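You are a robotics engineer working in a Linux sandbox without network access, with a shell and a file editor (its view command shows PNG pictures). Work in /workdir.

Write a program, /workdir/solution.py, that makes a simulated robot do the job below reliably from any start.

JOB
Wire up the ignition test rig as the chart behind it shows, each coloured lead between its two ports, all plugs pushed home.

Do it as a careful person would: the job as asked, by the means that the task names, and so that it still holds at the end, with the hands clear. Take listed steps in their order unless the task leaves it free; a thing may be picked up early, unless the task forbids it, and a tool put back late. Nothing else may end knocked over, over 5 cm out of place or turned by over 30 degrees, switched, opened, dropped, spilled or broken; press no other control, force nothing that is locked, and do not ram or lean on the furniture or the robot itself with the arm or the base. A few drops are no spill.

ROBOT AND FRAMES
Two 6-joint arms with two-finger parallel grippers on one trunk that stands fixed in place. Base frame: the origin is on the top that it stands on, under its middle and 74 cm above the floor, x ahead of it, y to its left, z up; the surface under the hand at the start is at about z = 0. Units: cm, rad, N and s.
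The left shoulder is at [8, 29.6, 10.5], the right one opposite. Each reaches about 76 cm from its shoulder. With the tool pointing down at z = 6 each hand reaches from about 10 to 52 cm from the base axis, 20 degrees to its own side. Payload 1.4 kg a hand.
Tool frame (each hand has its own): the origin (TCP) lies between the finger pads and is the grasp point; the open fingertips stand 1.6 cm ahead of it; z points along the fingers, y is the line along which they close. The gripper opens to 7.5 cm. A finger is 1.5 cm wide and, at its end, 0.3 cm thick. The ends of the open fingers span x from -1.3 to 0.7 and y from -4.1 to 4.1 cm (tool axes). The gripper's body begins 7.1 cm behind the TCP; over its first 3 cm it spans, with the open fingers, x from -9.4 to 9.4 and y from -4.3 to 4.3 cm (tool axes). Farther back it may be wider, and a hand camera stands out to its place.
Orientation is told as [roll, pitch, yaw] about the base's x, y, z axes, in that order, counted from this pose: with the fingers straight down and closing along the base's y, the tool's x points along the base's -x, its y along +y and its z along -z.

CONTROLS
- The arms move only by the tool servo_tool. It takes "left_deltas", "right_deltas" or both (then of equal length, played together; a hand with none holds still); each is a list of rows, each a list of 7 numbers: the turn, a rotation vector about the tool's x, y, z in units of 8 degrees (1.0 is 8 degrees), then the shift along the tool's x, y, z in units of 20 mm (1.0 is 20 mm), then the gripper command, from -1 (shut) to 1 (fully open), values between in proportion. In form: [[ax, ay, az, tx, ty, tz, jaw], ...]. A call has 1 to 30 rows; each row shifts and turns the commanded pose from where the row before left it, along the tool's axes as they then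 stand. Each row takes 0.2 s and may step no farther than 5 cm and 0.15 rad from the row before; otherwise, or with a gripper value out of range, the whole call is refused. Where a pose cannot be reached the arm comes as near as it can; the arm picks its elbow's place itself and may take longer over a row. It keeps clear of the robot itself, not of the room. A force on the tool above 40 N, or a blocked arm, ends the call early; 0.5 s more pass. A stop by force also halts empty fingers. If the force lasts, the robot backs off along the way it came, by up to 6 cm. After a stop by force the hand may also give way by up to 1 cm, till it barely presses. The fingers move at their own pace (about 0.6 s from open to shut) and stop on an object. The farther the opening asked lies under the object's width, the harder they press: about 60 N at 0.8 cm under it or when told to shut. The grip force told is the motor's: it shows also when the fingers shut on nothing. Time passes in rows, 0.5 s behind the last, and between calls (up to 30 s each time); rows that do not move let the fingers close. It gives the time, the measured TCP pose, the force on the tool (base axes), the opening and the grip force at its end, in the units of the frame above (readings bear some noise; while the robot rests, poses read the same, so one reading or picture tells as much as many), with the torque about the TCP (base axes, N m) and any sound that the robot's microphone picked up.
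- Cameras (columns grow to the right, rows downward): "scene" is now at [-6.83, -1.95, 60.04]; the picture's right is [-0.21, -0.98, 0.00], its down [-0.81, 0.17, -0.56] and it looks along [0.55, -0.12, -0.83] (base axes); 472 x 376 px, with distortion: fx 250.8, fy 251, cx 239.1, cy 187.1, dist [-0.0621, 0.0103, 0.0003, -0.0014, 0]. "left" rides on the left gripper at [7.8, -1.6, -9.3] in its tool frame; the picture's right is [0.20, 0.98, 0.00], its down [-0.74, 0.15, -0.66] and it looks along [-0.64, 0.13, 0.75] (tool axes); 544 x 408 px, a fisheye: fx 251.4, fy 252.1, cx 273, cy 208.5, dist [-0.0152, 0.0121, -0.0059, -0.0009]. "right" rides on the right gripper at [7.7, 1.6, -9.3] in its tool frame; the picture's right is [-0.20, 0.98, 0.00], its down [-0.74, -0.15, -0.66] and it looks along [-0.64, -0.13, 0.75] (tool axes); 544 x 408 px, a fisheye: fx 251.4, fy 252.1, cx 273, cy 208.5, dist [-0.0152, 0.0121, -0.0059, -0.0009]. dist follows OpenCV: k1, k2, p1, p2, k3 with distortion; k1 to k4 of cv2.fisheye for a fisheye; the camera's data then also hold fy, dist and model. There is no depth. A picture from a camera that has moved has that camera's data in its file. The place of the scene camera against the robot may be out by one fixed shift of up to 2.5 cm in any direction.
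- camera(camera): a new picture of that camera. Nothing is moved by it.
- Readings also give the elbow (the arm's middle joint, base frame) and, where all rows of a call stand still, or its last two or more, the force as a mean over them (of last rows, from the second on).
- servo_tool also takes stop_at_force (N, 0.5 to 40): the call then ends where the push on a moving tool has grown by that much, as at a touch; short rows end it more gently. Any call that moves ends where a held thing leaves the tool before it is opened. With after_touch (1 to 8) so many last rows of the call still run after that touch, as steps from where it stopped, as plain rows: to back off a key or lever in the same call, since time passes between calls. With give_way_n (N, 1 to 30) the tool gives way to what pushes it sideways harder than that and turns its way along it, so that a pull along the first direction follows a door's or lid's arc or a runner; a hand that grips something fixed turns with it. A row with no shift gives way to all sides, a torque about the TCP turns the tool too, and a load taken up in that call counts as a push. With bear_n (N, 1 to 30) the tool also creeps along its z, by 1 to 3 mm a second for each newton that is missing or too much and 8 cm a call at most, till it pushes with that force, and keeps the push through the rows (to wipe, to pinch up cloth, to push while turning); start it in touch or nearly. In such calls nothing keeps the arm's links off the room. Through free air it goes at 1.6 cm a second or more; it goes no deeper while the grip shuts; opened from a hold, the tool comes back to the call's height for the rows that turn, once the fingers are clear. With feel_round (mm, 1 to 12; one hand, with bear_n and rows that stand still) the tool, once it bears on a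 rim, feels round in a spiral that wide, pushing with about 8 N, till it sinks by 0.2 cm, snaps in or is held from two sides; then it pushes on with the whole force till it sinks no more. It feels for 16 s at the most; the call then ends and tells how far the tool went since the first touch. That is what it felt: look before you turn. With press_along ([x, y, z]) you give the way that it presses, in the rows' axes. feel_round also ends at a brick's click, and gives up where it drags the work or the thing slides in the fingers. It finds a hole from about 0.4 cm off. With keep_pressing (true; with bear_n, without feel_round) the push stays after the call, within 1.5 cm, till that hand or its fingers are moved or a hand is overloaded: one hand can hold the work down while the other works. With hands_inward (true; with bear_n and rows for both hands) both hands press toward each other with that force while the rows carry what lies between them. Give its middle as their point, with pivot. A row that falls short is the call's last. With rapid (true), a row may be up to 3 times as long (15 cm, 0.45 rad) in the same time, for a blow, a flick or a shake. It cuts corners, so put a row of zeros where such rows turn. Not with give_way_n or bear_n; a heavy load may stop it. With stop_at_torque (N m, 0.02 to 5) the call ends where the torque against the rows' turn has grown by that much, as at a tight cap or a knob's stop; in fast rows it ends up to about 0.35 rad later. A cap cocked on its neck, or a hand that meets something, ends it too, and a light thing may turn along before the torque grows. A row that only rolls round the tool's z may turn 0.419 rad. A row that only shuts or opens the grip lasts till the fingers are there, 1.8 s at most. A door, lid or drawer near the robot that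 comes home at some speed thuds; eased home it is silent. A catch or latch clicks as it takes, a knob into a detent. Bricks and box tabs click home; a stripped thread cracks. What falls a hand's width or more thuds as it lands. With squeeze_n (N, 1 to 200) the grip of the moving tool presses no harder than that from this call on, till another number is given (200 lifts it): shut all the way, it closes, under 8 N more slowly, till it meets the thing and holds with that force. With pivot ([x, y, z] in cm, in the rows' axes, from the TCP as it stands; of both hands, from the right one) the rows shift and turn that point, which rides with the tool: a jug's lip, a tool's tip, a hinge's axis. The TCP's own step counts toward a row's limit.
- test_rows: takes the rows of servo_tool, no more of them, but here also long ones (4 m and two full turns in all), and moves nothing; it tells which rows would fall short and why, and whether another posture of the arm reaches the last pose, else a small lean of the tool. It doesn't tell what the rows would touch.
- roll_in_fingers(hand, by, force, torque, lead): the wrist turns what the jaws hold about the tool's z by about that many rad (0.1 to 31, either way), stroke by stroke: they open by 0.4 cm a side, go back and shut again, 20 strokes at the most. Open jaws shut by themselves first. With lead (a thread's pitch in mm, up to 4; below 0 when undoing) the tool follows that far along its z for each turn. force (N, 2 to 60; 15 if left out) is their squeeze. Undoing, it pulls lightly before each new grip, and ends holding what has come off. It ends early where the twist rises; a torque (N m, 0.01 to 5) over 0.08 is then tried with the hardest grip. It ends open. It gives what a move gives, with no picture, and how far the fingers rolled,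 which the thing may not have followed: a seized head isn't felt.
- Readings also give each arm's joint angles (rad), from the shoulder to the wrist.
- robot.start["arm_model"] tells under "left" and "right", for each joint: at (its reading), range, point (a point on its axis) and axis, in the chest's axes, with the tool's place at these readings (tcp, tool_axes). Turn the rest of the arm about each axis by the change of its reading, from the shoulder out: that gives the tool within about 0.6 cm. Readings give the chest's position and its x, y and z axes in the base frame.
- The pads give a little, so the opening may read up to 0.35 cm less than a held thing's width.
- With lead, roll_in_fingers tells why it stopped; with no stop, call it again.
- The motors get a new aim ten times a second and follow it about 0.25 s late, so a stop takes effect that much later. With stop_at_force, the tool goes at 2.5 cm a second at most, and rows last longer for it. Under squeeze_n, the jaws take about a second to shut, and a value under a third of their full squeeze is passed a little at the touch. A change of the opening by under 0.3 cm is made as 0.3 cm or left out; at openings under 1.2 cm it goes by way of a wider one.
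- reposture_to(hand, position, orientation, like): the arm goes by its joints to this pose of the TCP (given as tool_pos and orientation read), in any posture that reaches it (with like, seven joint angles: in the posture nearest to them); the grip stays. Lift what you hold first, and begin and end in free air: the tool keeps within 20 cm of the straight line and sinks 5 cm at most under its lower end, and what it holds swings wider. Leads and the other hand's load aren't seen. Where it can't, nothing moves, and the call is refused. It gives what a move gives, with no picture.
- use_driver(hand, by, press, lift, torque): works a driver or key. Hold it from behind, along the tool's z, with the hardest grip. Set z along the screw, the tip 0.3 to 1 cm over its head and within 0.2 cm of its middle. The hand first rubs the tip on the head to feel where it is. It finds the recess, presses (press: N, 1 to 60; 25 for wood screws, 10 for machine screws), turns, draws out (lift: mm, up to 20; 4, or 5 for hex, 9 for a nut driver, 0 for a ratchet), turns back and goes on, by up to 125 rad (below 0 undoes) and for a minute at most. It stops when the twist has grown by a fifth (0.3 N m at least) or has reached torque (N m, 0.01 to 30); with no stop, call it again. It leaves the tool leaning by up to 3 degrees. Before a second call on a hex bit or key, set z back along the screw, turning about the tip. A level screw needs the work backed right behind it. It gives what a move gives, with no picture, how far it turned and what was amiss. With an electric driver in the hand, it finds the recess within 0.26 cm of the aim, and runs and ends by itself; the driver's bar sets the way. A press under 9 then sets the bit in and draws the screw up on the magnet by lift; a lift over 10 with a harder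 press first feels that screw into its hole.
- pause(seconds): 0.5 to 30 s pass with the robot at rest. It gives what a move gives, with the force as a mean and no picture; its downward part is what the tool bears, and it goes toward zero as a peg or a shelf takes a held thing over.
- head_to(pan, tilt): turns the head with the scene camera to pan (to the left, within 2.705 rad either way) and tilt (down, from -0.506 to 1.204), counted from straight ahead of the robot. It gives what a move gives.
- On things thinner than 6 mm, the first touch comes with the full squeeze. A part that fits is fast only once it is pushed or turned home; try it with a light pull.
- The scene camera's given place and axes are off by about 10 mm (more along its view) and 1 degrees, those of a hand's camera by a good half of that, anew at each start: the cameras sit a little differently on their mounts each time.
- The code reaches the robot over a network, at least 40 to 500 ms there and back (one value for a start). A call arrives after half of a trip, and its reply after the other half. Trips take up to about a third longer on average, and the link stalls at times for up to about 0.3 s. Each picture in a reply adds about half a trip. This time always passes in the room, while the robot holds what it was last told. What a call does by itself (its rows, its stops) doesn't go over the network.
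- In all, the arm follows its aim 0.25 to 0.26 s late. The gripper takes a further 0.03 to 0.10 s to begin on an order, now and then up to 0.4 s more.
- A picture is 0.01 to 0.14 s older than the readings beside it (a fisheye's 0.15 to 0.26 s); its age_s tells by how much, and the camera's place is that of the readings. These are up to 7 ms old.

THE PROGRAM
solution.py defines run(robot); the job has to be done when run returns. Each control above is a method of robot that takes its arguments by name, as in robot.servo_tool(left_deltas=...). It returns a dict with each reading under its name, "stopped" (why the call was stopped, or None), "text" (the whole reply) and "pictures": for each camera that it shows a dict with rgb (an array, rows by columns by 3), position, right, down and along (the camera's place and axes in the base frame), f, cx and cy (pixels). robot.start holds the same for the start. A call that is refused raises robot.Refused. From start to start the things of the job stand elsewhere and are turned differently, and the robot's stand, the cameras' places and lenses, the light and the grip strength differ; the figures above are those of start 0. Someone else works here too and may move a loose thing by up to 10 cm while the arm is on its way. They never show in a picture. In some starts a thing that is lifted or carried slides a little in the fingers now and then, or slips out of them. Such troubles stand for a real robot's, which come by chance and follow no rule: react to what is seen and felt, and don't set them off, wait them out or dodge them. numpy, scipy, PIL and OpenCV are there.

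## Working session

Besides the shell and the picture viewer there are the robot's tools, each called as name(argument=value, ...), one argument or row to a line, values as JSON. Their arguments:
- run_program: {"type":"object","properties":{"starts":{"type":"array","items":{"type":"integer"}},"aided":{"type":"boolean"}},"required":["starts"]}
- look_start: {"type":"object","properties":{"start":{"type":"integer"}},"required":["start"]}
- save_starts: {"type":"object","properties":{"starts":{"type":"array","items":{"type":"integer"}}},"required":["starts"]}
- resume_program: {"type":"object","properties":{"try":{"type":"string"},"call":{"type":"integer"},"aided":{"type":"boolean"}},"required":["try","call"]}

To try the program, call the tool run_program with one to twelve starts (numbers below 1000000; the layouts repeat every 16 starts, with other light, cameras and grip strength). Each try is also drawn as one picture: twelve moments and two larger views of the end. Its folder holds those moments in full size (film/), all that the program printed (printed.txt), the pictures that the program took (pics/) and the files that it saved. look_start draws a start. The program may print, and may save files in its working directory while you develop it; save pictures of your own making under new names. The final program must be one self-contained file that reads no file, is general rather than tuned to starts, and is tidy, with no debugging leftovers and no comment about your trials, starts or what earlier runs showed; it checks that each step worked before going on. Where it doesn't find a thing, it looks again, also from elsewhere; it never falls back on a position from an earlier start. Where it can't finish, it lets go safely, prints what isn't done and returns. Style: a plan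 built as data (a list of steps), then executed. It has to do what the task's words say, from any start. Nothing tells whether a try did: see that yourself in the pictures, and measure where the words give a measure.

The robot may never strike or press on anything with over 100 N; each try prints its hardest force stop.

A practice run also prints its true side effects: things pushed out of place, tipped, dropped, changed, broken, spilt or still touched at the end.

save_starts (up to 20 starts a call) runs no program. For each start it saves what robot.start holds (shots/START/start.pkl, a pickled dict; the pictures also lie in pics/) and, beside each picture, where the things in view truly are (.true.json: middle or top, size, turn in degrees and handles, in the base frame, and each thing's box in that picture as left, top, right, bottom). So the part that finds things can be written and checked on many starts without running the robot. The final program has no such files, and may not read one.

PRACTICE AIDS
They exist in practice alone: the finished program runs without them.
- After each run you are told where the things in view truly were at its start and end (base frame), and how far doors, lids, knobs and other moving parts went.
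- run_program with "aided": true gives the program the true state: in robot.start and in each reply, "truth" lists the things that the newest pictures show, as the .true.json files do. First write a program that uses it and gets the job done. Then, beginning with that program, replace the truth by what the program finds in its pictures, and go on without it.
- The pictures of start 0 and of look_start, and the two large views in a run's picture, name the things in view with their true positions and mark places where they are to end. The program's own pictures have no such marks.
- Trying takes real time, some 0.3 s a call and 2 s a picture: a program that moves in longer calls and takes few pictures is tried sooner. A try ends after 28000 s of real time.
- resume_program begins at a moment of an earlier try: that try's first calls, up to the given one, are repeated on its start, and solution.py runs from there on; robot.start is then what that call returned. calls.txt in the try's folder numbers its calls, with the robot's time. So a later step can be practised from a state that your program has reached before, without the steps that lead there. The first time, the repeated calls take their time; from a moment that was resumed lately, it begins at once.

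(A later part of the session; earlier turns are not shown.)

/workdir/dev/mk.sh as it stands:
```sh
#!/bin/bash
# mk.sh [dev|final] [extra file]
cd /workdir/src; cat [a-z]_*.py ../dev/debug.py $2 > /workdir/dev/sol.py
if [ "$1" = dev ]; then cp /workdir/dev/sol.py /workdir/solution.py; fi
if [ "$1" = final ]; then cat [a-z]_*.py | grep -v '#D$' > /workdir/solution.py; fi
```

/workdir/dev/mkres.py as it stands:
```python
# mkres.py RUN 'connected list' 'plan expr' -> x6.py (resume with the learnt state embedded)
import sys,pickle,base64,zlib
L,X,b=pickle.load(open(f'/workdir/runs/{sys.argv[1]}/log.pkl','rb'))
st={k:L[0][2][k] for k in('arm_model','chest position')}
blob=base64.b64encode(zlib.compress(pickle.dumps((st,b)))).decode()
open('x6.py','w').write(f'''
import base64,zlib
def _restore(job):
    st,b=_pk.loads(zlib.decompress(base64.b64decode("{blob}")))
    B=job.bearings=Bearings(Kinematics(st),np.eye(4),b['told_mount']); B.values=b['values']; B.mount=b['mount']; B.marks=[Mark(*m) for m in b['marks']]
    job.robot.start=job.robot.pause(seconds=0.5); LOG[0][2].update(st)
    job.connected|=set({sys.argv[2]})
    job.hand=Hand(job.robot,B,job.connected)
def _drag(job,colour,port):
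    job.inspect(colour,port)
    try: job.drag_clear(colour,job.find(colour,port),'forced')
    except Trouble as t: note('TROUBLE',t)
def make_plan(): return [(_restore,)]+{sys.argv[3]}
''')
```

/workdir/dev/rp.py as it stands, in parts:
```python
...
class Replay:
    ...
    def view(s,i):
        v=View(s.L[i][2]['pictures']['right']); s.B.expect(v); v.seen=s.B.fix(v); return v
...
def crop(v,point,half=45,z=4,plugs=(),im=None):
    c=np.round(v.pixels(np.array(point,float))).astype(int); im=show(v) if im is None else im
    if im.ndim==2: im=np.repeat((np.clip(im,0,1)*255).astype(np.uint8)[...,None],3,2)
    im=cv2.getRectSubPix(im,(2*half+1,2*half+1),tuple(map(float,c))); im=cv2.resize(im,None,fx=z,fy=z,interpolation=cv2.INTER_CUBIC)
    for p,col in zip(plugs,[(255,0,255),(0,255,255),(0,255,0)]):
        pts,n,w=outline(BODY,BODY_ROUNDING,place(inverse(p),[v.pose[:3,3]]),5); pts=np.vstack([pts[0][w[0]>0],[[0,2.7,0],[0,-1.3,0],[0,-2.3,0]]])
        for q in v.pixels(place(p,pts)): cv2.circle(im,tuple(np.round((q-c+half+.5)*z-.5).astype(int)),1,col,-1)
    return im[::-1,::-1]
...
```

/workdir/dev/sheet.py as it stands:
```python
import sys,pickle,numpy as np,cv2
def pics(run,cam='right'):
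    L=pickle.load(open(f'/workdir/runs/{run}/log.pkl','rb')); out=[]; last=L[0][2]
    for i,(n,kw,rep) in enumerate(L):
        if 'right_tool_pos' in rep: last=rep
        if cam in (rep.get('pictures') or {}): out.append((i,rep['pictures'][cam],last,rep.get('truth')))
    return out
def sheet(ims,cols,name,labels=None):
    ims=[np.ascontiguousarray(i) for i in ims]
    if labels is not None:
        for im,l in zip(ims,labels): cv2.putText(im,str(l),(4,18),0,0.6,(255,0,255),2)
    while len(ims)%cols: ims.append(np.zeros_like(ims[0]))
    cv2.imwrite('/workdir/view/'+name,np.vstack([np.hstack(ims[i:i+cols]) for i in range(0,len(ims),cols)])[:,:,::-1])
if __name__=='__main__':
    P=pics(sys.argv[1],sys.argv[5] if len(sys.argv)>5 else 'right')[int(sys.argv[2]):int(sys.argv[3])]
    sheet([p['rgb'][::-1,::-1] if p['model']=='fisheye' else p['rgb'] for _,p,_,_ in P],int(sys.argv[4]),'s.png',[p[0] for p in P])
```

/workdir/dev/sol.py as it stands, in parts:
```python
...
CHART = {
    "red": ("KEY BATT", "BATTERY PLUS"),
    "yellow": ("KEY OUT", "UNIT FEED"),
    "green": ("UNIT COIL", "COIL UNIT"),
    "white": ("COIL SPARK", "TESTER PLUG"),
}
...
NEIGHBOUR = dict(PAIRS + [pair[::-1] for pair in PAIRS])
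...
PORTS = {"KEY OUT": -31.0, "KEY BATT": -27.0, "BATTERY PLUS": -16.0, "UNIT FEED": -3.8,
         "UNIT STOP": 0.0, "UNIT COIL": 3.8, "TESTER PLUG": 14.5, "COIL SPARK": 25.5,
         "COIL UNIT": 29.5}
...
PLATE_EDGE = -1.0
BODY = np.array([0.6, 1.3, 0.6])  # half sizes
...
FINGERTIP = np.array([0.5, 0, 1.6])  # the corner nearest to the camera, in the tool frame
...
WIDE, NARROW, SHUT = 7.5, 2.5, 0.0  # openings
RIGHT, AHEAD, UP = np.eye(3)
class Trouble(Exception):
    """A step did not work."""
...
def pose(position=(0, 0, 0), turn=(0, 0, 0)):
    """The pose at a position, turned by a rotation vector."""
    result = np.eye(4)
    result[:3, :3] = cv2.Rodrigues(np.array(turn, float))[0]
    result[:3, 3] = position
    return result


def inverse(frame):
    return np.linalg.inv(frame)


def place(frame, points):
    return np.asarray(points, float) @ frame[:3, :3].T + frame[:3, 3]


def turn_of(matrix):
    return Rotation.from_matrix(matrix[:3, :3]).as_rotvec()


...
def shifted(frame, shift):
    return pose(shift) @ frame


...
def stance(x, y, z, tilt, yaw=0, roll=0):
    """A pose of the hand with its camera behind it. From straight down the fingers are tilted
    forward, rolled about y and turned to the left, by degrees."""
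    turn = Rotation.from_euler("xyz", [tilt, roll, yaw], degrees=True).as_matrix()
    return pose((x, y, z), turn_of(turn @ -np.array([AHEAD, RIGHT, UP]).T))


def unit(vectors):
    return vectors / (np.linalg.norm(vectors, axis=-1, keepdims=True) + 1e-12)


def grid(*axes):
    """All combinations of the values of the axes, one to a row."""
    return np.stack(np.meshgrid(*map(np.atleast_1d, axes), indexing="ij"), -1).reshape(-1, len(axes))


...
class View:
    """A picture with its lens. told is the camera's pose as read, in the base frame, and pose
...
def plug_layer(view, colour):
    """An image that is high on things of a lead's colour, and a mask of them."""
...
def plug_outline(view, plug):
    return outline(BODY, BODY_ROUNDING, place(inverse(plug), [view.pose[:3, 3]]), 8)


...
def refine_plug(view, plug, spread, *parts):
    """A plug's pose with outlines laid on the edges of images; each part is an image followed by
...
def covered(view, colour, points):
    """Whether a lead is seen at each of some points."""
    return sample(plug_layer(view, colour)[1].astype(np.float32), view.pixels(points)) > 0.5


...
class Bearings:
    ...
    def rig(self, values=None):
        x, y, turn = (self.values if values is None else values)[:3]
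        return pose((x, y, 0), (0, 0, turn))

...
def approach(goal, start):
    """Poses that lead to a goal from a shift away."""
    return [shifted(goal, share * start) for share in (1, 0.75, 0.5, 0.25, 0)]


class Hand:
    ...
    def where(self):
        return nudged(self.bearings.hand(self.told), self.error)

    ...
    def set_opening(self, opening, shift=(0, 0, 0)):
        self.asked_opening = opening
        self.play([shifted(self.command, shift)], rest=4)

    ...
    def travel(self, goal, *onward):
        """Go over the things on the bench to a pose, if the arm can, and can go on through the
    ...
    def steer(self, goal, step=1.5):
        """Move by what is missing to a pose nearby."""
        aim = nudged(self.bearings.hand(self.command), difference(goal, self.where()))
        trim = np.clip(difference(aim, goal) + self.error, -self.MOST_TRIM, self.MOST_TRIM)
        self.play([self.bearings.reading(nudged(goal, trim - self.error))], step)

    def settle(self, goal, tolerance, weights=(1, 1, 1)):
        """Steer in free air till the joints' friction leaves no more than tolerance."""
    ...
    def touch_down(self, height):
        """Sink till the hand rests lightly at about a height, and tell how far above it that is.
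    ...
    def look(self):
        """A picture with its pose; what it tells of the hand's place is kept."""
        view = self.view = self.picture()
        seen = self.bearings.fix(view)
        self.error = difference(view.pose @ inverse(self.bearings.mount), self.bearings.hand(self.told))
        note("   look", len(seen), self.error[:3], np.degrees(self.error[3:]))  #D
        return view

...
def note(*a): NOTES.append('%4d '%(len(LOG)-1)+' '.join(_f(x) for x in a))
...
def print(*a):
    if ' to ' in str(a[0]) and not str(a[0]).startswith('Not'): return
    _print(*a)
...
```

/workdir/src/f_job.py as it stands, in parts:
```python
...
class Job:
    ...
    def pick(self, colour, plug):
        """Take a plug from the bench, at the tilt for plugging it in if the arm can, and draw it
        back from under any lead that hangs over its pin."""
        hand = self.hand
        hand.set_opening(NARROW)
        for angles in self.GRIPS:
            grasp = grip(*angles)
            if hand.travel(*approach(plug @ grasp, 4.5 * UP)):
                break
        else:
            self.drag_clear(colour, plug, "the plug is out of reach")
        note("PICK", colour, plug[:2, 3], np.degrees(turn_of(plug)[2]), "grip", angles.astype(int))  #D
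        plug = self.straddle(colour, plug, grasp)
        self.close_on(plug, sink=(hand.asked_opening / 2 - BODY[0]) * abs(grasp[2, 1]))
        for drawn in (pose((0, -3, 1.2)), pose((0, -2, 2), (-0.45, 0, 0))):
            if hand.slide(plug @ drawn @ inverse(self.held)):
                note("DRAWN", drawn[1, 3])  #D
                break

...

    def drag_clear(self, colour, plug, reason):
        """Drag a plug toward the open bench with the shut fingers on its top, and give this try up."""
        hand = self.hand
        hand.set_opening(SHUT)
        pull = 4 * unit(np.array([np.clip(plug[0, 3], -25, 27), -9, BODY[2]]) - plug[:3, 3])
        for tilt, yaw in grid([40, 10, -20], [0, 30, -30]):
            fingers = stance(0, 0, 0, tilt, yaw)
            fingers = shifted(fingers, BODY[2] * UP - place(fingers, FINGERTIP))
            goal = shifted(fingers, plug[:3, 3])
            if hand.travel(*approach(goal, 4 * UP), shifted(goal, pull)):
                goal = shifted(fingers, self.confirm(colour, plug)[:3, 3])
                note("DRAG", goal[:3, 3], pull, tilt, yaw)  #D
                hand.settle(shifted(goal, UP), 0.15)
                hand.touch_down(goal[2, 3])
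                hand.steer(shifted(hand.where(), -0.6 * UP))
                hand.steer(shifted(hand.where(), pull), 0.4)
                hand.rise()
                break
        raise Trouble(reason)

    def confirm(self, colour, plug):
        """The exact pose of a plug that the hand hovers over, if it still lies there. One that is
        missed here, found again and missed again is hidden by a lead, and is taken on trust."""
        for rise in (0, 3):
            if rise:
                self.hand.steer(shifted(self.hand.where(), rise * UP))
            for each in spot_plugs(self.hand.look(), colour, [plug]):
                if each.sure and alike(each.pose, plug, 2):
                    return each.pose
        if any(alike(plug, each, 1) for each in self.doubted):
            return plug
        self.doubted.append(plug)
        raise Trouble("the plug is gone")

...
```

```bash
cd /workdir/dev; awk '$1<=75' ../runs/023_start30/notes.txt | grep -v " look " | cut -c1-130 | head -30; grep TROUBLE ../runs/023_start30/notes.txt; python3 - <<'E'
from rp import *
R=Replay('022_start30'); rig=R.B.rig()
for i in (544,547):
    v=R.view(i); print(i,[(place(inverse(rig),t['centre']),t['yaw'],t['tilt']) for t in R.L[i][2]['truth'] if t['name'] in('yellow plug','green plug')])
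    im,m=plug_layer(v,'yellow')
    for z in (0.6,0.9,1.2):
        p=refine_plug(v,pose((-.4,-1.6,z),(0,0,-1.6)),[2,2,.001,.001,.001,.3],(im,*plug_outline(v,pose((-.4,-1.6,z),(0,0,-1.6)))))
        print(z,p[:3,3],np.degrees(turn_of(p)))
sheet([crop(R.view(i),(-.4,-1.6,.6),50,4) for i in (544,547,807)],3,'s.png',[544,547,807])
E
```

```text
   7    cand yellow [-0.52 -1.27] -100.14 0.91 [-0.27 0.08]
  10    cand yellow [-0.52 -2.37] -102.30 0.69 [0.00 1.20]
  13    cand yellow [-0.60 -2.46] -97.89 0.60 [0.06 0.44]
  16    cand yellow [-0.54 -1.01] 74.67 0.91 [0.56 0.26]
  25    cand yellow [0.39 -1.41] 110.35 0.75 [0.53 -0.00]
  28    cand yellow [-1.26 -0.96] 89.42 0.60 [0.42 0.36]
  31    cand yellow [0.13 -1.24] 109.49 0.84 [0.53 0.10]
  34    cand yellow [-0.40 -2.32] 55.36 0.67 [0.09 -0.02]
  35 TROUBLE forced
  39 INSPECT yellow UNIT FEED None
  42    cand yellow [-0.53 -1.26] -101.20 0.92 [-0.16 0.11]
  45    cand yellow [-0.86 -2.14] -67.37 0.73 [-0.07 0.04]
  48    cand yellow [-0.61 -1.48] -59.44 0.58 [0.03 0.20]
  51    cand yellow [-0.63 -2.25] -98.22 0.92 [0.17 0.39]
  57    cand yellow [-22.75 -10.83] -83.37 0.58 [0.30 1.07]
  60    cand yellow [-1.32 -2.23] 112.90 0.73 [0.35 0.02]
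  63    cand yellow [-0.94 -1.20] -90.77 0.60 [0.52 1.13]
  66    cand yellow [0.22 -1.18] 111.62 0.79 [0.51 0.12]
  69    cand yellow [-1.61 -1.09] 50.20 0.77 [0.81 0.21]
  69    cand yellow [-15.30 -0.25] -45.61 0.71 [-0.09 1.10]
  71 TROUBLE the plug is out of reach
  75 INSPECT yellow UNIT FEED None
  35 TROUBLE forced
  71 TROUBLE the plug is out of reach
 107 TROUBLE the plug is out of reach
 143 TROUBLE the plug is out of reach
 179 TROUBLE the plug is out of reach
544 [(array([-31.55,  -1.27,   4.2 ]), -45.0, 90), (array([-1.  , -1.63,  0.8 ]), -46.0, 79), (array([ 3.24, -1.19,  4.2 ]), -45.0, 90), (array([28.84, -1.14,  4.2 ]), -46.0, 90)]
0.6 [-0.49 -1.28  0.6 ] [  0.   -0.  -99.9]
0.9 [-0.57 -1.5   0.9 ] [  0.    -0.   -99.64]
1.2 [-0.66 -1.73  1.2 ] [   0.     -0.   -100.17]
547 [(array([-31.55,  -1.27,   4.2 ]), -45.0, 90), (array([-1.  , -1.63,  0.8 ]), -46.0, 79), (array([ 3.24, -1.19,  4.2 ]), -45.0, 90), (array([28.84, -1.14,  4.2 ]), -46.0, 90)]
0.6 [-0.51 -1.31  0.6 ] [  -0.      0.   -100.22]
0.9 [-0.53 -1.56  0.9 ] [  -0.      0.   -100.65]
1.2 [-0.55 -1.81  1.2 ] [  -0.      0.   -100.69]
```

View /workdir/view/s.png

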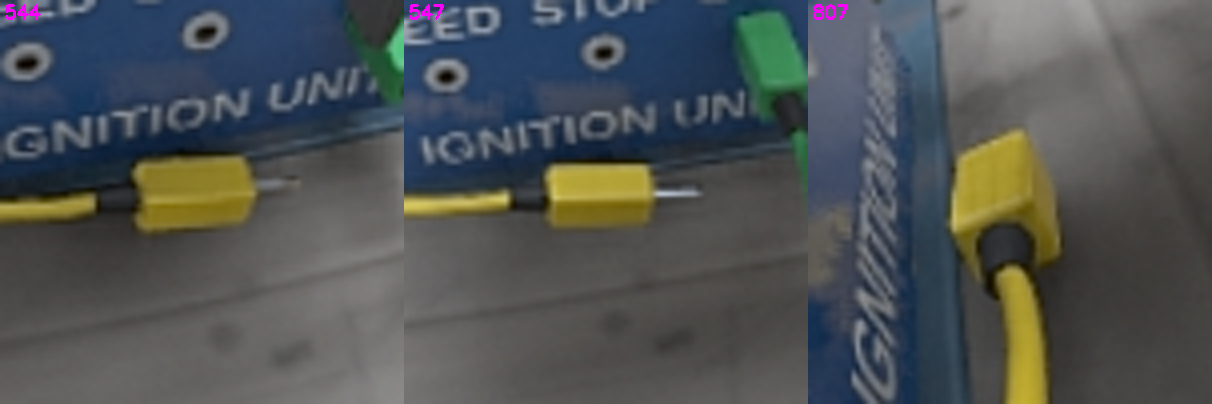

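```bash
cd /workdir/dev; python3 - <<'E'
p='/workdir/src/f_job.py'; s=open(p).read()
old=s[s.index('    def drag_clear('):s.index('    def confirm(self')]
new='''    def drag_clear(self, plug, reason):
        """Drag a plug toward the open bench with the shut fingers on its top, and give this try up."""
        hand = self.hand
        hand.set_opening(SHUT)
        top = np.array([plug[0, 3], min(plug[1, 3], PLATE_EDGE - BODY[0]), 2 * BODY[2]])
        pull = 4 * unit((np.clip(top[0], -25, 27), -9, top[2]) - top)
        for tilt, yaw in grid([42, 10, -20], [0, 30, -30]):
            goal = stance(0, 0, 0, tilt, yaw)
            goal = shifted(goal, top - place(goal, FINGERTIP))
            if hand.travel(*approach(goal, 2 * UP), shifted(goal, pull)):
                note("DRAG", top, pull, tilt, yaw)  #D
                hand.look()
                hand.settle(shifted(goal, 1.2 * UP), 0.15)
                hand.touch_down(goal[2, 3])
                hand.steer(shifted(hand.where(), -0.6 * UP))
                hand.steer(shifted(hand.where(), pull), 0.4)
                break
        raise Trouble(reason)

'''
s=s.replace(old,new).replace('self.drag_clear(colour, plug,','self.drag_clear(plug,')
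open(p,'w').write(s)
E
sed -i 's/job.drag_clear(colour,job.find/job.drag_clear(job.find/' mkres.py
python3 mkres.py 022_start30 '[p for p in PORTS if p not in ("UNIT FEED","UNIT STOP")]' '[(Job.connect,"yellow","UNIT FEED")]'; ./mk.sh dev /workdir/dev/x6.py
```

```text
(no output)
```

resume_program(
  try="022_start30",
  call=544,
  aided=true,
)

```text
start 30: the program ran to its end; ended at 958 s after 128 calls; force stops 0; side effects: none; picture: runs/024_start30/film.png
truly, at the start (base frame, cm): red lead middle [17.0, -20.0, 0.4]; red plug middle [21.3, -11.0, 0.6], turned -79.0 degrees; red plug middle [24.4, -26.7, 0.6], turned -79.0 degrees; yellow lead middle [18.4, -15.5, 0.2]; yellow plug middle [12.4, 0.6, 0.6], turned -38.0 degrees; yellow plug middle [35.4, -17.2, 0.6], turned -38.0 degrees; green lead middle [40.1, -42.9, 0.2]; green plug middle [37.2, -26.0, 0.6], turned -48.0 degrees; green plug middle [56.6, -47.6, 0.6], turned -48.0 degrees; white lead middle [50.7, -39.5, 0.3]; white plug middle [49.1, -29.6, 0.6], turned -45.0 degrees; white plug middle [60.5, -40.8, 0.6], turned -45.0 degrees
truly, at the end (base frame, cm): red lead middle [20.5, -5.7, 3.0]; red plug middle [21.5, 3.1, 4.2], turned -46.0 degrees; red plug middle [29.3, -4.7, 4.2], turned -44.0 degrees; yellow lead middle [22.1, -9.9, 2.6]; yellow plug middle [18.7, 5.9, 4.2], turned -45.0 degrees; yellow plug middle [37.9, -13.3, 4.2], turned -45.0 degrees; green lead middle [45.4, -34.6, 1.9]; green plug middle [43.3, -18.7, 4.2], turned -45.0 degrees; green plug middle [61.4, -36.8, 4.2], turned -46.0 degrees; white lead middle [49.8, -35.1, 3.3]; white plug middle [50.8, -26.2, 4.2], turned -45.0 degrees; white plug middle [58.6, -34.0, 4.2],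 turned -44.0 degrees
All leads are connected.
calls 129 pics 23 clock 958.1 real 259 troubles 3
```

```bash
cd /workdir/dev; grep "DRAG\|TROUBLE\|PICK\|touch\|INSPECT\|LAY" ../runs/024_start30/notes.txt | cut -c1-130 | head -30
```

```text
   4 INSPECT yellow UNIT FEED None
  13 PICK yellow [-0.50 -2.32] -101.01 grip [40 20 20]
  17 DRAG [-0.80 -1.60 1.20] [0.00 -4.00 0.00] 42 0
  20       touch 4 0.17 stopped in row 8 (
  23 TROUBLE there is no room for the fingers
  29 INSPECT yellow UNIT FEED None
  38 PICK yellow [-0.10 -2.77] -110.74 grip [10 20 20]
  42 DRAG [-0.37 -1.90 1.20] [0.00 -4.00 0.00] 42 0
  45       touch 4 0.20 stopped in row 9 (
  48 TROUBLE there is no room for the fingers
  54 INSPECT yellow UNIT FEED None
  60 PICK yellow [0.09 -6.85] -120.34 grip [40 10 20]
  63       touch 4 0.08 stopped in row 10 
  71 TROUBLE the plug has to be taken anew
  73 LAY -3.80 -7.00 22.94
  76       touch 4 0.35 stopped in row 7 (
  83 INSPECT yellow UNIT FEED None
  89 PICK yellow [-3.11 -6.01] -10.82 grip [40  0  0]
  92       touch 4 0.14 stopped in row 10 
 128 INSPECT yellow UNIT FEED -0.04
```

```bash
cd /workdir/dev; ./mk.sh dev; cp -r ../src /tmp/src_025
```

```text
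(no output)
```

run_program(
  starts=[16,17,20,21,22,24,26,28,29,30,31,46],
  aided=true,
)

```text
start 16: the program ran to its end; ended at 1079 s after 712 calls; force stops 0; side effects: none; picture: runs/025_start16/film.png
truly, at the start (base frame, cm): red lead middle [15.0, -10.8, 0.4]; red plug middle [15.6, -1.2, 0.6], turned -58.0 degrees; red plug middle [24.1, -12.8, 0.7], turned -45.0 degrees; yellow lead middle [16.1, -11.8, 0.4]; yellow plug middle [12.3, 4.7, 0.6], turned -45.0 degrees; yellow plug middle [32.7, -15.4, 0.6], turned -46.0 degrees; green lead middle [35.4, -41.3, 0.2]; green plug middle [32.3, -24.5, 0.6], turned -47.0 degrees; green plug middle [51.9, -45.8, 0.6], turned -47.0 degrees; white lead middle [48.7, -40.1, 0.3]; white plug middle [45.3, -30.7, 0.6], turned -33.0 degrees; white plug middle [58.7, -39.5, 0.6], turned -33.0 degrees
truly, at the end (base frame, cm): red lead middle [20.6, -5.7, 2.7]; red plug middle [21.5, 3.1, 4.2], turned -46.0 degrees; red plug middle [29.3, -4.7, 4.2], turned -44.0 degrees; yellow lead middle [22.3, -9.5, 2.4]; yellow plug middle [18.7, 5.9, 4.2], turned -45.0 degrees; yellow plug middle [37.9, -13.3, 4.2], turned -45.0 degrees; green lead middle [45.4, -34.6, 1.9]; green plug middle [43.3, -18.7, 4.2], turned -45.0 degrees; green plug middle [61.4, -36.8, 4.2], turned -45.0 degrees; white lead middle [49.8, -35.1, 3.3]; white plug middle [50.8, -26.2, 4.2], turned -46.0 degrees; white plug middle [58.6, -34.0, 4.2], turned -44.0 degrees
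All leads are connected.
calls 713 pics 141 clock 1078.6 real 1567 troubles 5

start 17: the program ran to its end; ended at 893 s after 512 calls; force stops 0; side effects: none; picture: runs/025_start17/film.png
truly, at the start (base frame, cm): red lead middle [21.8, -18.5, 0.3]; red plug middle [24.7, -9.0, 0.6], turned -71.0 degrees; red plug middle [30.2, -23.9, 0.6], turned -70.0 degrees; yellow lead middle [15.8, -9.4, 0.3]; yellow plug middle [12.1, 6.6, 0.6], turned -47.0 degrees; yellow plug middle [32.3, -11.5, 0.6], turned -39.0 degrees; green lead middle [45.3, -43.6, 0.2]; green plug middle [38.4, -27.9, 0.6], turned -34.0 degrees; green plug middle [62.5, -44.1, 0.6], turned -34.0 degrees; white lead middle [44.0, -40.9, 0.3]; white plug middle [43.9, -30.9, 0.6], turned -53.0 degrees
truly, at the end (base frame, cm): red lead middle [20.4, -5.7, 3.3]; red plug middle [21.5, 3.1, 4.2], turned -46.0 degrees; red plug middle [29.3, -4.7, 4.2], turned -45.0 degrees; yellow lead middle [21.8, -10.3, 1.8]; yellow plug middle [18.7, 5.9, 4.2], turned -45.0 degrees; yellow plug middle [37.9, -13.3, 4.2], turned -45.0 degrees; green lead middle [45.6, -34.7, 1.8]; green plug middle [43.3, -18.7, 4.2], turned -45.0 degrees; green plug middle [61.4, -36.9, 4.2], turned -45.0 degrees; white lead middle [49.8, -35.1, 3.4]; white plug middle [50.8, -26.2, 4.2], turned -45.0 degrees; white plug middle [58.6, -34.0, 4.2], turned -44.0 degrees
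All leads are connected.
calls 513 pics 101 clock 892.9 real 1164 troubles 0

start 20: the program ran to its end; ended at 710 s after 534 calls; force stops 0; side effects: none; picture: runs/025_start20/film.png
truly, at the start (base frame, cm): red lead middle [24.0, -20.0, 0.3]; red plug middle [23.9, -10.2, 0.6], turned -51.0 degrees; red plug middle [33.9, -22.7, 0.6], turned -51.0 degrees; yellow lead middle [16.4, -20.9, 0.3]; yellow plug middle [19.2, -4.0, 0.6], turned -67.0 degrees; yellow plug middle [30.4, -30.8, 0.6], turned -67.0 degrees; green lead middle [30.3, -42.8, 0.2]; green plug middle [27.1, -26.0, 0.6], turned -47.0 degrees; green plug middle [46.8, -47.3, 0.6], turned -47.0 degrees; white lead middle [43.6, -35.9, 0.3]; white plug middle [43.0, -26.0, 0.6], turned -50.0 degrees; white plug middle [53.3, -38.2, 0.6], turned -50.0 degrees
truly, at the end (base frame, cm): red lead middle [20.0, -5.4, 3.4]; red plug middle [21.5, 3.1, 4.2], turned -46.0 degrees; red plug middle [29.3, -4.7, 4.2], turned -45.0 degrees; yellow lead middle [21.7, -10.3, 1.8]; yellow plug middle [18.7, 5.9, 4.2], turned -45.0 degrees; yellow plug middle [37.9, -13.3, 4.2], turned -45.0 degrees; green lead middle [45.5, -34.4, 1.8]; green plug middle [43.3, -18.7, 4.2], turned -45.0 degrees; green plug middle [61.4, -36.9, 4.2], turned -45.0 degrees; white lead middle [49.8, -35.1, 3.3]; white plug middle [50.8, -26.2, 4.2], turned -45.0 degrees; white plug middle [58.6, -34.0, 4.2], turned -44.0 degrees
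All leads are connected.
calls 535 pics 111 clock 710.1 real 1013 troubles 1

start 21: the program ran to its end; ended at 811 s after 621 calls; force stops 0; side effects: none; picture: runs/025_start21/film.png
truly, at the start (base frame, cm): red lead middle [10.3, -9.5, 0.3]; red plug middle [10.2, 0.2, 0.6], turned -55.0 degrees; red plug middle [20.1, -12.1, 0.6], turned -53.0 degrees; yellow lead middle [14.8, -17.8, 0.3]; yellow plug middle [21.2, -2.2, 0.6], turned -78.0 degrees; yellow plug middle [27.3, -30.2, 0.6], turned -84.0 degrees; green lead middle [40.4, -39.1, 0.2]; green plug middle [32.4, -23.3, 0.6], turned -33.0 degrees; green plug middle [56.8, -39.0, 0.6], turned -33.0 degrees; white lead middle [40.1, -33.0, 0.3]; white plug middle [40.4, -23.0, 0.6], turned -55.0 degrees; white plug middle [49.5, -36.2, 0.6], turned -55.0 degrees
truly, at the end (base frame, cm): red lead middle [16.9, -2.2, 3.2]; red plug middle [17.9, 6.6, 4.2], turned -46.0 degrees; red plug middle [25.7, -1.1, 4.2], turned -45.0 degrees; yellow lead middle [18.0, -6.5, 2.0]; yellow plug middle [15.1, 9.5, 4.2], turned -45.0 degrees; yellow plug middle [34.4, -9.8, 4.2], turned -45.0 degrees; green lead middle [42.7, -31.6, 1.8]; green plug middle [39.7, -15.1, 4.2], turned -45.0 degrees; green plug middle [57.9, -33.3, 4.2], turned -45.0 degrees; white lead middle [46.3, -31.6, 3.3]; white plug middle [47.3, -22.7, 4.2], turned -45.0 degrees; white plug middle [55.1, -30.5, 4.2], turned -44.0 degrees
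All leads are connected.
calls 622 pics 122 clock 810.7 real 1194 troubles 3

start 22: the program ran to its end; ended at 651 s after 471 calls; force stops 0; side effects: none; picture: runs/025_start22/film.png
truly, at the start (base frame, cm): red lead middle [20.7, -16.6, 0.3]; red plug middle [15.4, -8.1, 0.6], turned -21.0 degrees; red plug middle [30.3, -14.0, 0.6], turned -21.0 degrees; yellow lead middle [18.8, -16.5, 0.2]; yellow plug middle [12.1, -0.8, 0.6], turned -35.0 degrees; yellow plug middle [35.9, -17.4, 0.6], turned -35.0 degrees; green lead middle [41.2, -42.9, 0.2]; green plug middle [37.0, -26.3, 0.6], turned -44.0 degrees; white lead middle [44.7, -41.8, 0.3]; white plug middle [41.1, -32.5, 0.6], turned -32.0 degrees; white plug middle [54.7, -40.9, 0.6], turned -32.0 degrees
truly, at the end (base frame, cm): red lead middle [20.4, -5.7, 3.3]; red plug middle [21.5, 3.1, 4.2], turned -46.0 degrees; red plug middle [29.3, -4.7, 4.2], turned -45.0 degrees; yellow lead middle [21.7, -10.3, 1.8]; yellow plug middle [18.7, 5.9, 4.2], turned -45.0 degrees; yellow plug middle [37.9, -13.3, 4.2], turned -45.0 degrees; green lead middle [45.5, -34.6, 1.9]; green plug middle [43.3, -18.7, 4.2], turned -45.0 degrees; green plug middle [61.4, -36.9, 4.2], turned -45.0 degrees; white lead middle [49.8, -35.1, 3.4]; white plug middle [50.8, -26.2, 4.2], turned -45.0 degrees; white plug middle [58.6, -34.0, 4.2], turned -44.0 degrees
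All leads are connected.
calls 472 pics 95 clock 650.6 real 887 troubles 0

start 24: the program ran to its end; ended at 731 s after 524 calls; force stops 0; side effects: none; picture: runs/025_start24/film.png
truly, at the start (base frame, cm): red lead middle [21.3, -27.7, 0.3]; red plug middle [16.0, -19.3, 0.6], turned -21.0 degrees; red plug middle [30.9, -25.1, 0.6], turned -21.0 degrees; yellow lead middle [15.3, -10.6, 0.2]; yellow plug middle [11.4, 6.1, 0.6], turned -45.0 degrees; yellow plug middle [32.0, -14.3, 0.6], turned -45.0 degrees; green lead middle [42.8, -40.6, 0.2]; green plug middle [37.2, -24.5, 0.6], turned -39.0 degrees; green plug middle [59.8, -42.7, 0.6], turned -39.0 degrees; white lead middle [42.8, -38.5, 0.3]; white plug middle [38.3, -29.7, 0.6], turned -26.0 degrees; white plug middle [52.6, -36.8, 0.6], turned -26.0 degrees
truly, at the end (base frame, cm): red lead middle [20.4, -5.7, 3.2]; red plug middle [21.5, 3.1, 4.2], turned -46.0 degrees; red plug middle [29.3, -4.7, 4.2], turned -45.0 degrees; yellow lead middle [21.7, -10.3, 1.8]; yellow plug middle [18.7, 5.9, 4.2], turned -45.0 degrees; yellow plug middle [37.9, -13.3, 4.2], turned -45.0 degrees; green lead middle [45.5, -34.7, 1.8]; green plug middle [43.3, -18.7, 4.2], turned -45.0 degrees; green plug middle [61.4, -36.9, 4.2], turned -45.0 degrees; white lead middle [49.8, -35.1, 3.4]; white plug middle [50.8, -26.2, 4.2], turned -45.0 degrees; white plug middle [58.6, -34.0, 4.2], turned -44.0 degrees
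All leads are connected.
calls 525 pics 103 clock 730.7 real 1002 troubles 1

start 26: the program ran to its end; ended at 766 s after 521 calls; force stops 0; side effects: none; picture: runs/025_start26/film.png
truly, at the start (base frame, cm): red lead middle [18.2, -23.0, 0.4]; red plug middle [20.0, -13.1, 0.7], turned -63.0 degrees; red plug middle [27.2, -27.6, 0.6], turned -65.0 degrees; yellow lead middle [17.7, -14.1, 0.2]; yellow plug middle [16.1, 2.9, 0.6], turned -53.0 degrees; yellow plug middle [33.7, -20.1, 0.6], turned -52.0 degrees; green lead middle [43.3, -38.9, 0.2]; green plug middle [38.2, -22.6, 0.6], turned -40.0 degrees; green plug middle [60.3, -41.4, 0.6], turned -40.0 degrees; white lead middle [42.2, -36.3, 0.3]; white plug middle [39.6, -26.7, 0.6], turned -38.0 degrees; white plug middle [52.1, -36.6, 0.6], turned -38.0 degrees
truly, at the end (base frame, cm): red lead middle [20.4, -5.7, 3.4]; red plug middle [21.5, 3.1, 4.2], turned -46.0 degrees; red plug middle [29.3, -4.7, 4.2], turned -45.0 degrees; yellow lead middle [21.7, -10.2, 1.9]; yellow plug middle [18.7, 5.9, 4.2], turned -45.0 degrees; yellow plug middle [37.9, -13.3, 4.2], turned -45.0 degrees; green lead middle [45.5, -34.6, 1.8]; green plug middle [43.3, -18.7, 4.2], turned -45.0 degrees; green plug middle [61.4, -36.9, 4.2], turned -45.0 degrees; white lead middle [49.8, -35.1, 3.4]; white plug middle [50.8, -26.2, 4.2], turned -45.0 degrees; white plug middle [58.6, -34.0, 4.2], turned -44.0 degrees
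All leads are connected.
calls 522 pics 99 clock 765.7 real 1034 troubles 0

start 28: the program ran to its end; ended at 756 s after 474 calls; force stops 0; side effects: none; picture: runs/025_start28/film.png
truly, at the start (base frame, cm): red lead middle [18.2, -20.5, 0.4]; red plug middle [23.1, -11.8, 0.6], turned -83.0 degrees; red plug middle [25.0, -27.5, 0.6], turned -81.0 degrees; yellow lead middle [18.9, -18.4, 0.2]; yellow plug middle [12.1, -2.3, 0.6], turned -31.0 degrees; yellow plug middle [35.9, -18.7, 0.6], turned -35.0 degrees; green lead middle [37.3, -41.6, 0.2]; green plug middle [35.3, -24.6, 0.6], turned -51.0 degrees; green plug middle [53.5, -47.2, 0.6], turned -51.0 degrees; white lead middle [41.8, -39.9, 0.3]; white plug middle [38.0, -30.7, 0.6], turned -31.0 degrees; white plug middle [51.7, -38.9, 0.6], turned -31.0 degrees
truly, at the end (base frame, cm): red lead middle [20.4, -5.7, 3.4]; red plug middle [21.5, 3.1, 4.2], turned -46.0 degrees; red plug middle [29.3, -4.7, 4.2], turned -45.0 degrees; yellow lead middle [21.7, -10.3, 1.8]; yellow plug middle [18.7, 5.9, 4.2], turned -44.0 degrees; yellow plug middle [37.9, -13.3, 4.2], turned -45.0 degrees; green lead middle [45.5, -34.6, 1.9]; green plug middle [43.3, -18.7, 4.2], turned -45.0 degrees; green plug middle [61.4, -36.8, 4.2], turned -45.0 degrees; white lead middle [49.8, -35.1, 3.4]; white plug middle [50.8, -26.2, 4.2], turned -45.0 degrees; white plug middle [58.6, -34.0, 4.2], turned -44.0 degrees
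All leads are connected.
calls 475 pics 94 clock 756.3 real 990 troubles 0

start 29: the program ran to its end; ended at 927 s after 555 calls; force stops 0; side effects: none; picture: runs/025_start29/film.png
truly, at the start (base frame, cm): red lead middle [19.2, -21.5, 0.3]; red plug middle [17.7, -11.6, 0.6], turned -45.0 degrees; red plug middle [29.4, -23.4, 0.6], turned -51.0 degrees; yellow lead middle [18.7, -13.3, 0.2]; yellow plug middle [14.4, 3.3, 0.6], turned -43.0 degrees; yellow plug middle [35.5, -16.6, 0.6], turned -44.0 degrees; green lead middle [45.2, -41.8, 0.2]; green plug middle [42.4, -25.0, 0.6], turned -49.0 degrees; white lead middle [39.0, -32.4, 0.4]; white plug middle [38.2, -22.6, 0.6], turned -50.0 degrees; white plug middle [48.8, -34.5, 0.6], turned -49.0 degrees
truly, at the end (base frame, cm): red lead middle [20.4, -5.7, 3.4]; red plug middle [21.5, 3.1, 4.2], turned -46.0 degrees; red plug middle [29.3, -4.7, 4.2], turned -45.0 degrees; yellow lead middle [21.7, -10.3, 1.9]; yellow plug middle [18.7, 5.9, 4.2], turned -45.0 degrees; yellow plug middle [37.9, -13.3, 4.2], turned -45.0 degrees; green lead middle [45.5, -34.6, 1.9]; green plug middle [43.3, -18.7, 4.2], turned -45.0 degrees; green plug middle [61.4, -36.8, 4.2], turned -45.0 degrees; white lead middle [49.8, -35.1, 3.4]; white plug middle [50.8, -26.2, 4.2], turned -45.0 degrees; white plug middle [58.6, -34.0, 4.2], turned -44.0 degrees
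All leads are connected.
calls 556 pics 106 clock 926.9 real 1178 troubles 1

start 30: the program ran to its end; ended at 745 s after 510 calls; force stops 0; side effects: none; picture: runs/025_start30/film.png
truly, at the start (base frame, cm): red lead middle [17.0, -20.0, 0.4]; red plug middle [21.3, -11.0, 0.6], turned -79.0 degrees; red plug middle [24.4, -26.7, 0.6], turned -79.0 degrees; yellow lead middle [18.4, -15.5, 0.2]; yellow plug middle [12.4, 0.6, 0.6], turned -38.0 degrees; yellow plug middle [35.4, -17.2, 0.6], turned -38.0 degrees; green lead middle [40.1, -42.9, 0.2]; green plug middle [37.2, -26.0, 0.6], turned -48.0 degrees; green plug middle [56.6, -47.6, 0.6], turned -48.0 degrees; white lead middle [50.7, -39.5, 0.3]; white plug middle [49.1, -29.6, 0.6], turned -45.0 degrees; white plug middle [60.5, -40.8, 0.6], turned -45.0 degrees
truly, at the end (base frame, cm): red lead middle [20.4, -5.7, 3.4]; red plug middle [21.5, 3.1, 4.2], turned -45.0 degrees; red plug middle [29.3, -4.7, 4.2], turned -45.0 degrees; yellow lead middle [21.7, -10.3, 1.9]; yellow plug middle [18.7, 5.9, 4.2], turned -45.0 degrees; yellow plug middle [37.9, -13.3, 4.2], turned -45.0 degrees; green lead middle [45.4, -34.6, 1.9]; green plug middle [43.3, -18.7, 4.2], turned -45.0 degrees; green plug middle [61.4, -36.8, 4.2], turned -45.0 degrees; white lead middle [49.8, -35.1, 3.3]; white plug middle [50.8, -26.2, 4.2], turned -46.0 degrees; white plug middle [58.6, -34.0, 4.2], turned -45.0 degrees
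All leads are connected.
calls 511 pics 102 clock 744.8 real 1012 troubles 0

start 31: the program ran to its end; ended at 715 s after 526 calls; force stops 0; side effects: none; picture: runs/025_start31/film.png
truly, at the start (base frame, cm): red lead middle [16.9, -14.3, 0.3]; red plug middle [13.0, -5.0, 0.6], turned -31.0 degrees; red plug middle [26.8, -13.3, 0.6], turned -30.0 degrees; yellow lead middle [15.2, -13.7, 0.2]; yellow plug middle [11.1, 3.0, 0.6], turned -43.0 degrees; yellow plug middle [32.1, -17.0, 0.6], turned -44.0 degrees; green lead middle [41.5, -44.4, 0.2]; green plug middle [37.7, -27.8, 0.6], turned -45.0 degrees; green plug middle [58.1, -48.3, 0.6], turned -45.0 degrees; white lead middle [42.3, -40.5, 0.3]; white plug middle [41.0, -30.6, 0.6], turned -46.0 degrees; white plug middle [52.1, -42.1, 0.6], turned -46.0 degrees
truly, at the end (base frame, cm): red lead middle [20.4, -5.7, 3.3]; red plug middle [21.5, 3.1, 4.2], turned -46.0 degrees; red plug middle [29.3, -4.7, 4.2], turned -45.0 degrees; yellow lead middle [21.7, -10.3, 1.8]; yellow plug middle [18.7, 5.9, 4.2], turned -45.0 degrees; yellow plug middle [37.9, -13.3, 4.2], turned -45.0 degrees; green lead middle [45.5, -34.6, 1.8]; green plug middle [43.3, -18.7, 4.2], turned -45.0 degrees; green plug middle [61.4, -36.8, 4.2], turned -45.0 degrees; white lead middle [49.8, -35.1, 3.4]; white plug middle [50.8, -26.2, 4.2], turned -45.0 degrees; white plug middle [58.6, -34.0, 4.2], turned -44.0 degrees
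All leads are connected.
calls 527 pics 99 clock 715.2 real 980 troubles 1

start 46: the program ran to its end; ended at 748 s after 496 calls; force stops 0; side effects: none; picture: runs/025_start46/film.png
truly, at the start (base frame, cm): red lead middle [17.0, -20.0, 0.4]; red plug middle [21.3, -11.0, 0.6], turned -79.0 degrees; red plug middle [24.4, -26.7, 0.6], turned -79.0 degrees; yellow lead middle [18.4, -15.5, 0.2]; yellow plug middle [12.4, 0.6, 0.6], turned -38.0 degrees; yellow plug middle [35.4, -17.2, 0.6], turned -38.0 degrees; green lead middle [40.1, -42.9, 0.2]; green plug middle [37.2, -26.0, 0.6], turned -48.0 degrees; white lead middle [50.7, -39.5, 0.3]; white plug middle [49.1, -29.6, 0.6], turned -45.0 degrees; white plug middle [60.5, -40.8, 0.6], turned -45.0 degrees
truly, at the end (base frame, cm): red lead middle [20.4, -5.7, 3.4]; red plug middle [21.5, 3.1, 4.2], turned -46.0 degrees; red plug middle [29.3, -4.7, 4.2], turned -44.0 degrees; yellow lead middle [21.8, -10.3, 1.8]; yellow plug middle [18.7, 5.9, 4.2], turned -44.0 degrees; yellow plug middle [37.9, -13.3, 4.2], turned -45.0 degrees; green lead middle [45.5, -34.6, 1.9]; green plug middle [43.3, -18.7, 4.2], turned -45.0 degrees; green plug middle [61.4, -36.9, 4.2], turned -45.0 degrees; white lead middle [49.8, -35.1, 3.3]; white plug middle [50.8, -26.2, 4.2], turned -45.0 degrees; white plug middle [58.6, -34.0, 4.2], turned -44.0 degrees
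All leads are connected.
calls 497 pics 97 clock 748.3 real 1021 troubles 0
```

```bash
cd /workdir/dev; python3 sm.py '025_*' | grep -v "^   \w:\w* gap=-\?0.[01][0-9] *$" | grep -v "^   \w:\w* @[0-9]* pick([^)]*) p snap[0-9]* gap=-\?0.[01][0-9] *$"
```

```text
025_start16 clean: 11/-0.03 14/0.00 14/-0.10 17/-0.06 17/-0.06
   g:COIL @128 pick(0 -13 -3) !140:another lead is caught on the plug lay(3.80,-7.00) @158 pick(3 -6 -6) !169:another lead is caught on the plug lay(5.80,-8.50) @187 pick(5 -7 -8) !198:another lead is caught on the plug lay(1.80,-8.50) @216 pick(1 -7 -5) p snap23 gap=-0.02 
   r:PLUS @353 pick(-11 -9 -27) p p p p p p !471:the pin does not find the port lay(-16.00,-7.00) @489 pick(-14 -6 -0) p !507:the plug has slid in the fingers lay(-14.00,-8.50) @525 pick(-13 -7 -5) p snap23 gap=0.09 
025_start17 yellow-first clean: 14/-0.04 14/-0.01 17/-0.02 20/-0.06 14/-0.04 17/-0.04 20/-0.03
   g:UNIT @150 pick(35 -5 9 grip 40 -10 -20) roll-10 p p snap11 gap=-0.10 
025_start20 yellow-first clean: 11/-0.05 14/-0.01 17/-0.02 14/-0.09 14/-0.05 14/-0.02 20/-0.05
   y:FEED @324 pick(6 -10 -61) !334:the plug has to be taken anew lay(-3.80,-7.00) @352 pick(-3 -6 1) p snap17 gap=-0.05 
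025_start21 yellow-first clean: 11/0.02 17/0.02 17/-0.07 20/-0.00 14/0.04
   y:OUT @266 pick(-18 -5 -32) roll40 p snap11 gap=-0.03 
   y:FEED @330 pick(2 -22 -70 grip 40 0 -20) p p p snap14 STOPreach, approached as far as the arm can: row 1 (row 1: the arm can't take that pose from t !401:the arm was stopped gap=-0.03 
   r:BATT @420 pick(-28 -11 -11 grip 40 10 0) p !435:the plug has slid in the fingers lay(-26.00,-8.50) @455 pick(-26 -7 1) !465:the plug has to be taken anew lay(-24.00,-7.00) @485 pick(-24 -6 -1) p snap20 gap=0.04 
025_start22 clean: 11/-0.02 14/-0.00 20/-0.01 14/-0.10 17/-0.02 20/-0.10 17/-0.11
025_start24 clean: 14/-0.03 14/-0.00 14/-0.07 17/-0.03 20/-0.02
   r:PLUS @313 pick(-7 -10 -55) !323:the plug has to be taken anew lay(-16.00,-7.00) @341 pick(-11 -6 -10) p snap17 gap=0.03 
025_start26 clean: 11/-0.02 14/-0.01 17/-0.01 17/-0.04 23/-0.09
   r:BATT @244 pick(-16 -13 -19 grip 40 0 -20) p p gap=0.33 regrip52/0 snap14 gap=0.01 
025_start28 clean: 14/-0.05 14/-0.02 17/-0.05 11/-0.09 14/-0.01 14/-0.04 20/-0.08 14/-0.06
025_start29 clean: 17/-0.05 20/-0.03 11/-0.10 14/-0.03 17/-0.06 14/-0.08
   w:PLUG @92 pick(7 -7 27) blocked p !116:the plug has slid in the fingers lay(14.50,-7.00) @134 pick(11 -5 -1) blocked flanked p snap17 gap=-0.00 
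025_start30 clean: 11/-0.07 14/0.01 17/0.01 11/-0.09 17/-0.03 20/-0.06 14/-0.05
   r:PLUS @286 pick(-10 -17 -88) flanked p gap=0.19 regrip52/0 snap14 gap=-0.02 
025_start31 clean: 17/-0.06 11/-0.01 17/-0.05 14/-0.08 20/-0.07 23/-0.04 20/-0.05
   y:OUT @403 pick(-34 -8 15 grip 25 0 0) !412:the plug has to be taken anew lay(-30.00,-8.50) @440 pick(-29 -8 -0) p snap14 gap=-0.06 
025_start46 clean: 11/-0.00 17/0.01 11/-0.04 11/-0.01 17/-0.02 17/-0.05
   r:PLUS @292 pick(-10 -17 -88) flanked p gap=0.22 regrip52/0 snap8 gap=0.03 
```

```bash
cd /workdir/dev; python3 - <<'E'
from rp import *
R=Replay('025_start16'); ims=[];lab=[]
for i in (138,167,196,225,354,363,372,385,490,499,526,535):
    while R.L[i][0]!='camera': i+=1
    v=R.view(i); x=[p for j,c,p,h in R.X if j==i]
    pt=x[0][:3,3] if x else place(R.hand(v),(0,0,1))
    ims.append(crop(v,pt,60,2)); lab.append(i)
sheet(ims,6,'s.png',lab)
E
awk '$1>=353 && $1<=400' ../runs/025_start16/notes.txt | grep "plug \[\|held\|push\|touch\|moved" | cut -c1-120 | head -24
```

```text
 354    plug [-10.86 -9.44 0.60] [-0.00 0.00 -26.68] truth [-10.86 -9.42 0.70] -72.00 85
 356       touch 4 0.29 stopped in row 8 (
 363    moved 6.16 5.86
 363    plug [-13.98 -5.52 5.06] [-6.04 -0.02 -0.10] truth [-13.75 -5.38 5.00] -45.00 84
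 366    moved 0.93 9.26
 366    plug [-14.16 -5.44 4.76] [-9.33 -0.30 0.07] truth [-13.96 -5.17 4.80] -45.00 90
 369    moved 0.30 0.14
 369    plug [-14.12 -5.35 4.81] [-0.07 -0.40 0.12] truth [-13.89 -4.96 4.90] -45.00 100
 370    held 55.58 0.13 -0.25
 373    moved 0.47 -0.43
 373    plug [-16.04 -3.34 4.22] [-0.09 0.12 0.28] truth [-15.79 -3.04 4.30] -45.00 100
 373    held 55.58 0.13 -0.25
 378    moved 0.57 -0.75
 378    plug [-16.06 -2.96 4.31] [0.03 -0.14 0.24] truth [-15.79 -2.62 4.40] -45.00 100
 386    push 4 False [0.04 -1.29 -0.19] [-0.89 -0.27 -0.18] 1.09 [-3.20 -2.60 1.70]
 387    push 8 False [0.11 -1.25 -0.04] [-0.48 -0.28 -0.40] 1.09 [-4.90 -3.90 0.40]
 388    moved 0.44 -0.51
 388    plug [-15.94 -2.57 4.13] [-0.48 -0.29 -0.34] truth [-15.65 -2.19 4.30] -46.00 99
 389    push 0 False [0.08 -1.42 -0.20] [-0.78 -0.07 -0.37] 1.09 [-1.60 -0.60 -1.60]
 390    held 55.58 0.13 -0.25
 394    moved 0.18 -0.31
 394    plug [-15.86 -3.17 4.34] [0.12 -0.08 -0.12] truth [-15.58 -2.83 4.50] -45.00 100
 394    held 55.58 0.13 -0.25
 397    moved 0.61 -0.84
```

View /workdir/view/s.png

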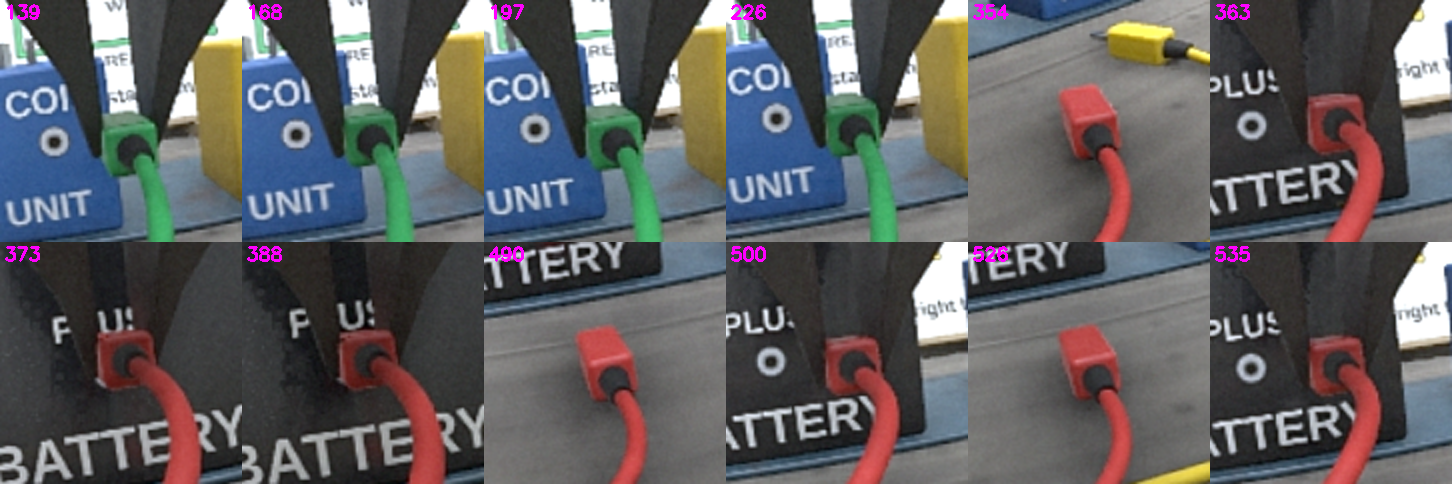

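```bash
cd /workdir/dev; cat > cg3.py <<'E'
from rp import *
import glob,sys
n=0
for d in sorted(sum([glob.glob('/workdir/runs/'+a) for a in sys.argv[1:]],[])):
    run=d.split('/')[-1]; R=Replay(run); out=[]
    moved={int(l.split()[0]) for l in R.notes if ' moved ' in l}
    for i,colour,plug,held in R.X:
        if i not in moved: continue
        inline=min(abs(plug[0,3]-PORTS[p]) for p in CHART[colour])<0.8
        v=View(R.L[i][2]['pictures']['right']); v.pose=plug@inverse(held)@R.B.mount
        f=[covered(v,NEIGHBOUR[colour],place(plug,grid(s*np.arange(0.7,1.8,0.1),0.5,np.arange(-0.6,1.7,0.1)))).mean() for s in (-1,1)]
        n+=inline
        if min(f)>0.008: out.append('%s%d%s:%.2f/%.2f'%(colour[0],i,'I' if inline else 'b',*f))
    if out: print(run,*out[:7])
print(n,'in-line looks')
E
(python3 cg3.py '01[789]_*' '020_*' & python3 cg3.py '022_*' '025_*'; wait)
```

```text
022_start25 g229b:0.03/0.02
022_start30 r303I:0.01/0.09 r306I:0.02/0.11
025_start16 g226b:0.04/0.03 g229I:0.01/0.05 g231I:0.01/0.05 g271b:0.06/0.02 g274I:0.02/0.04
025_start24 g158b:0.11/0.01
025_start28 g204b:0.06/0.02
539 in-line looks
017_start9 g195b:0.06/0.01
018_start2 r470b:0.14/0.36 r474I:0.11/0.30 r481I:0.11/0.31 r488I:0.15/0.30
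018_start4 g159b:0.02/0.06
018_start5 g147b:0.02/0.01
018_start7 g171b:0.08/0.02
019_start0 g174b:0.01/0.02 r400b:0.08/0.40 r403I:0.02/0.43 r405I:0.02/0.43 r415I:0.06/0.41
019_start2 r525b:0.11/0.36 r530I:0.12/0.32 r536I:0.11/0.32 r542I:0.11/0.32
019_start9 g149b:0.04/0.02 r438b:0.11/0.09 r442I:0.25/0.08 r444I:0.25/0.07 r453I:0.27/0.08 r480b:0.11/0.09 r483I:0.14/0.09
020_start12 g306b:0.02/0.01
020_start4 g168b:0.02/0.03
020_start5 g149b:0.02/0.01
841 in-line looks
```

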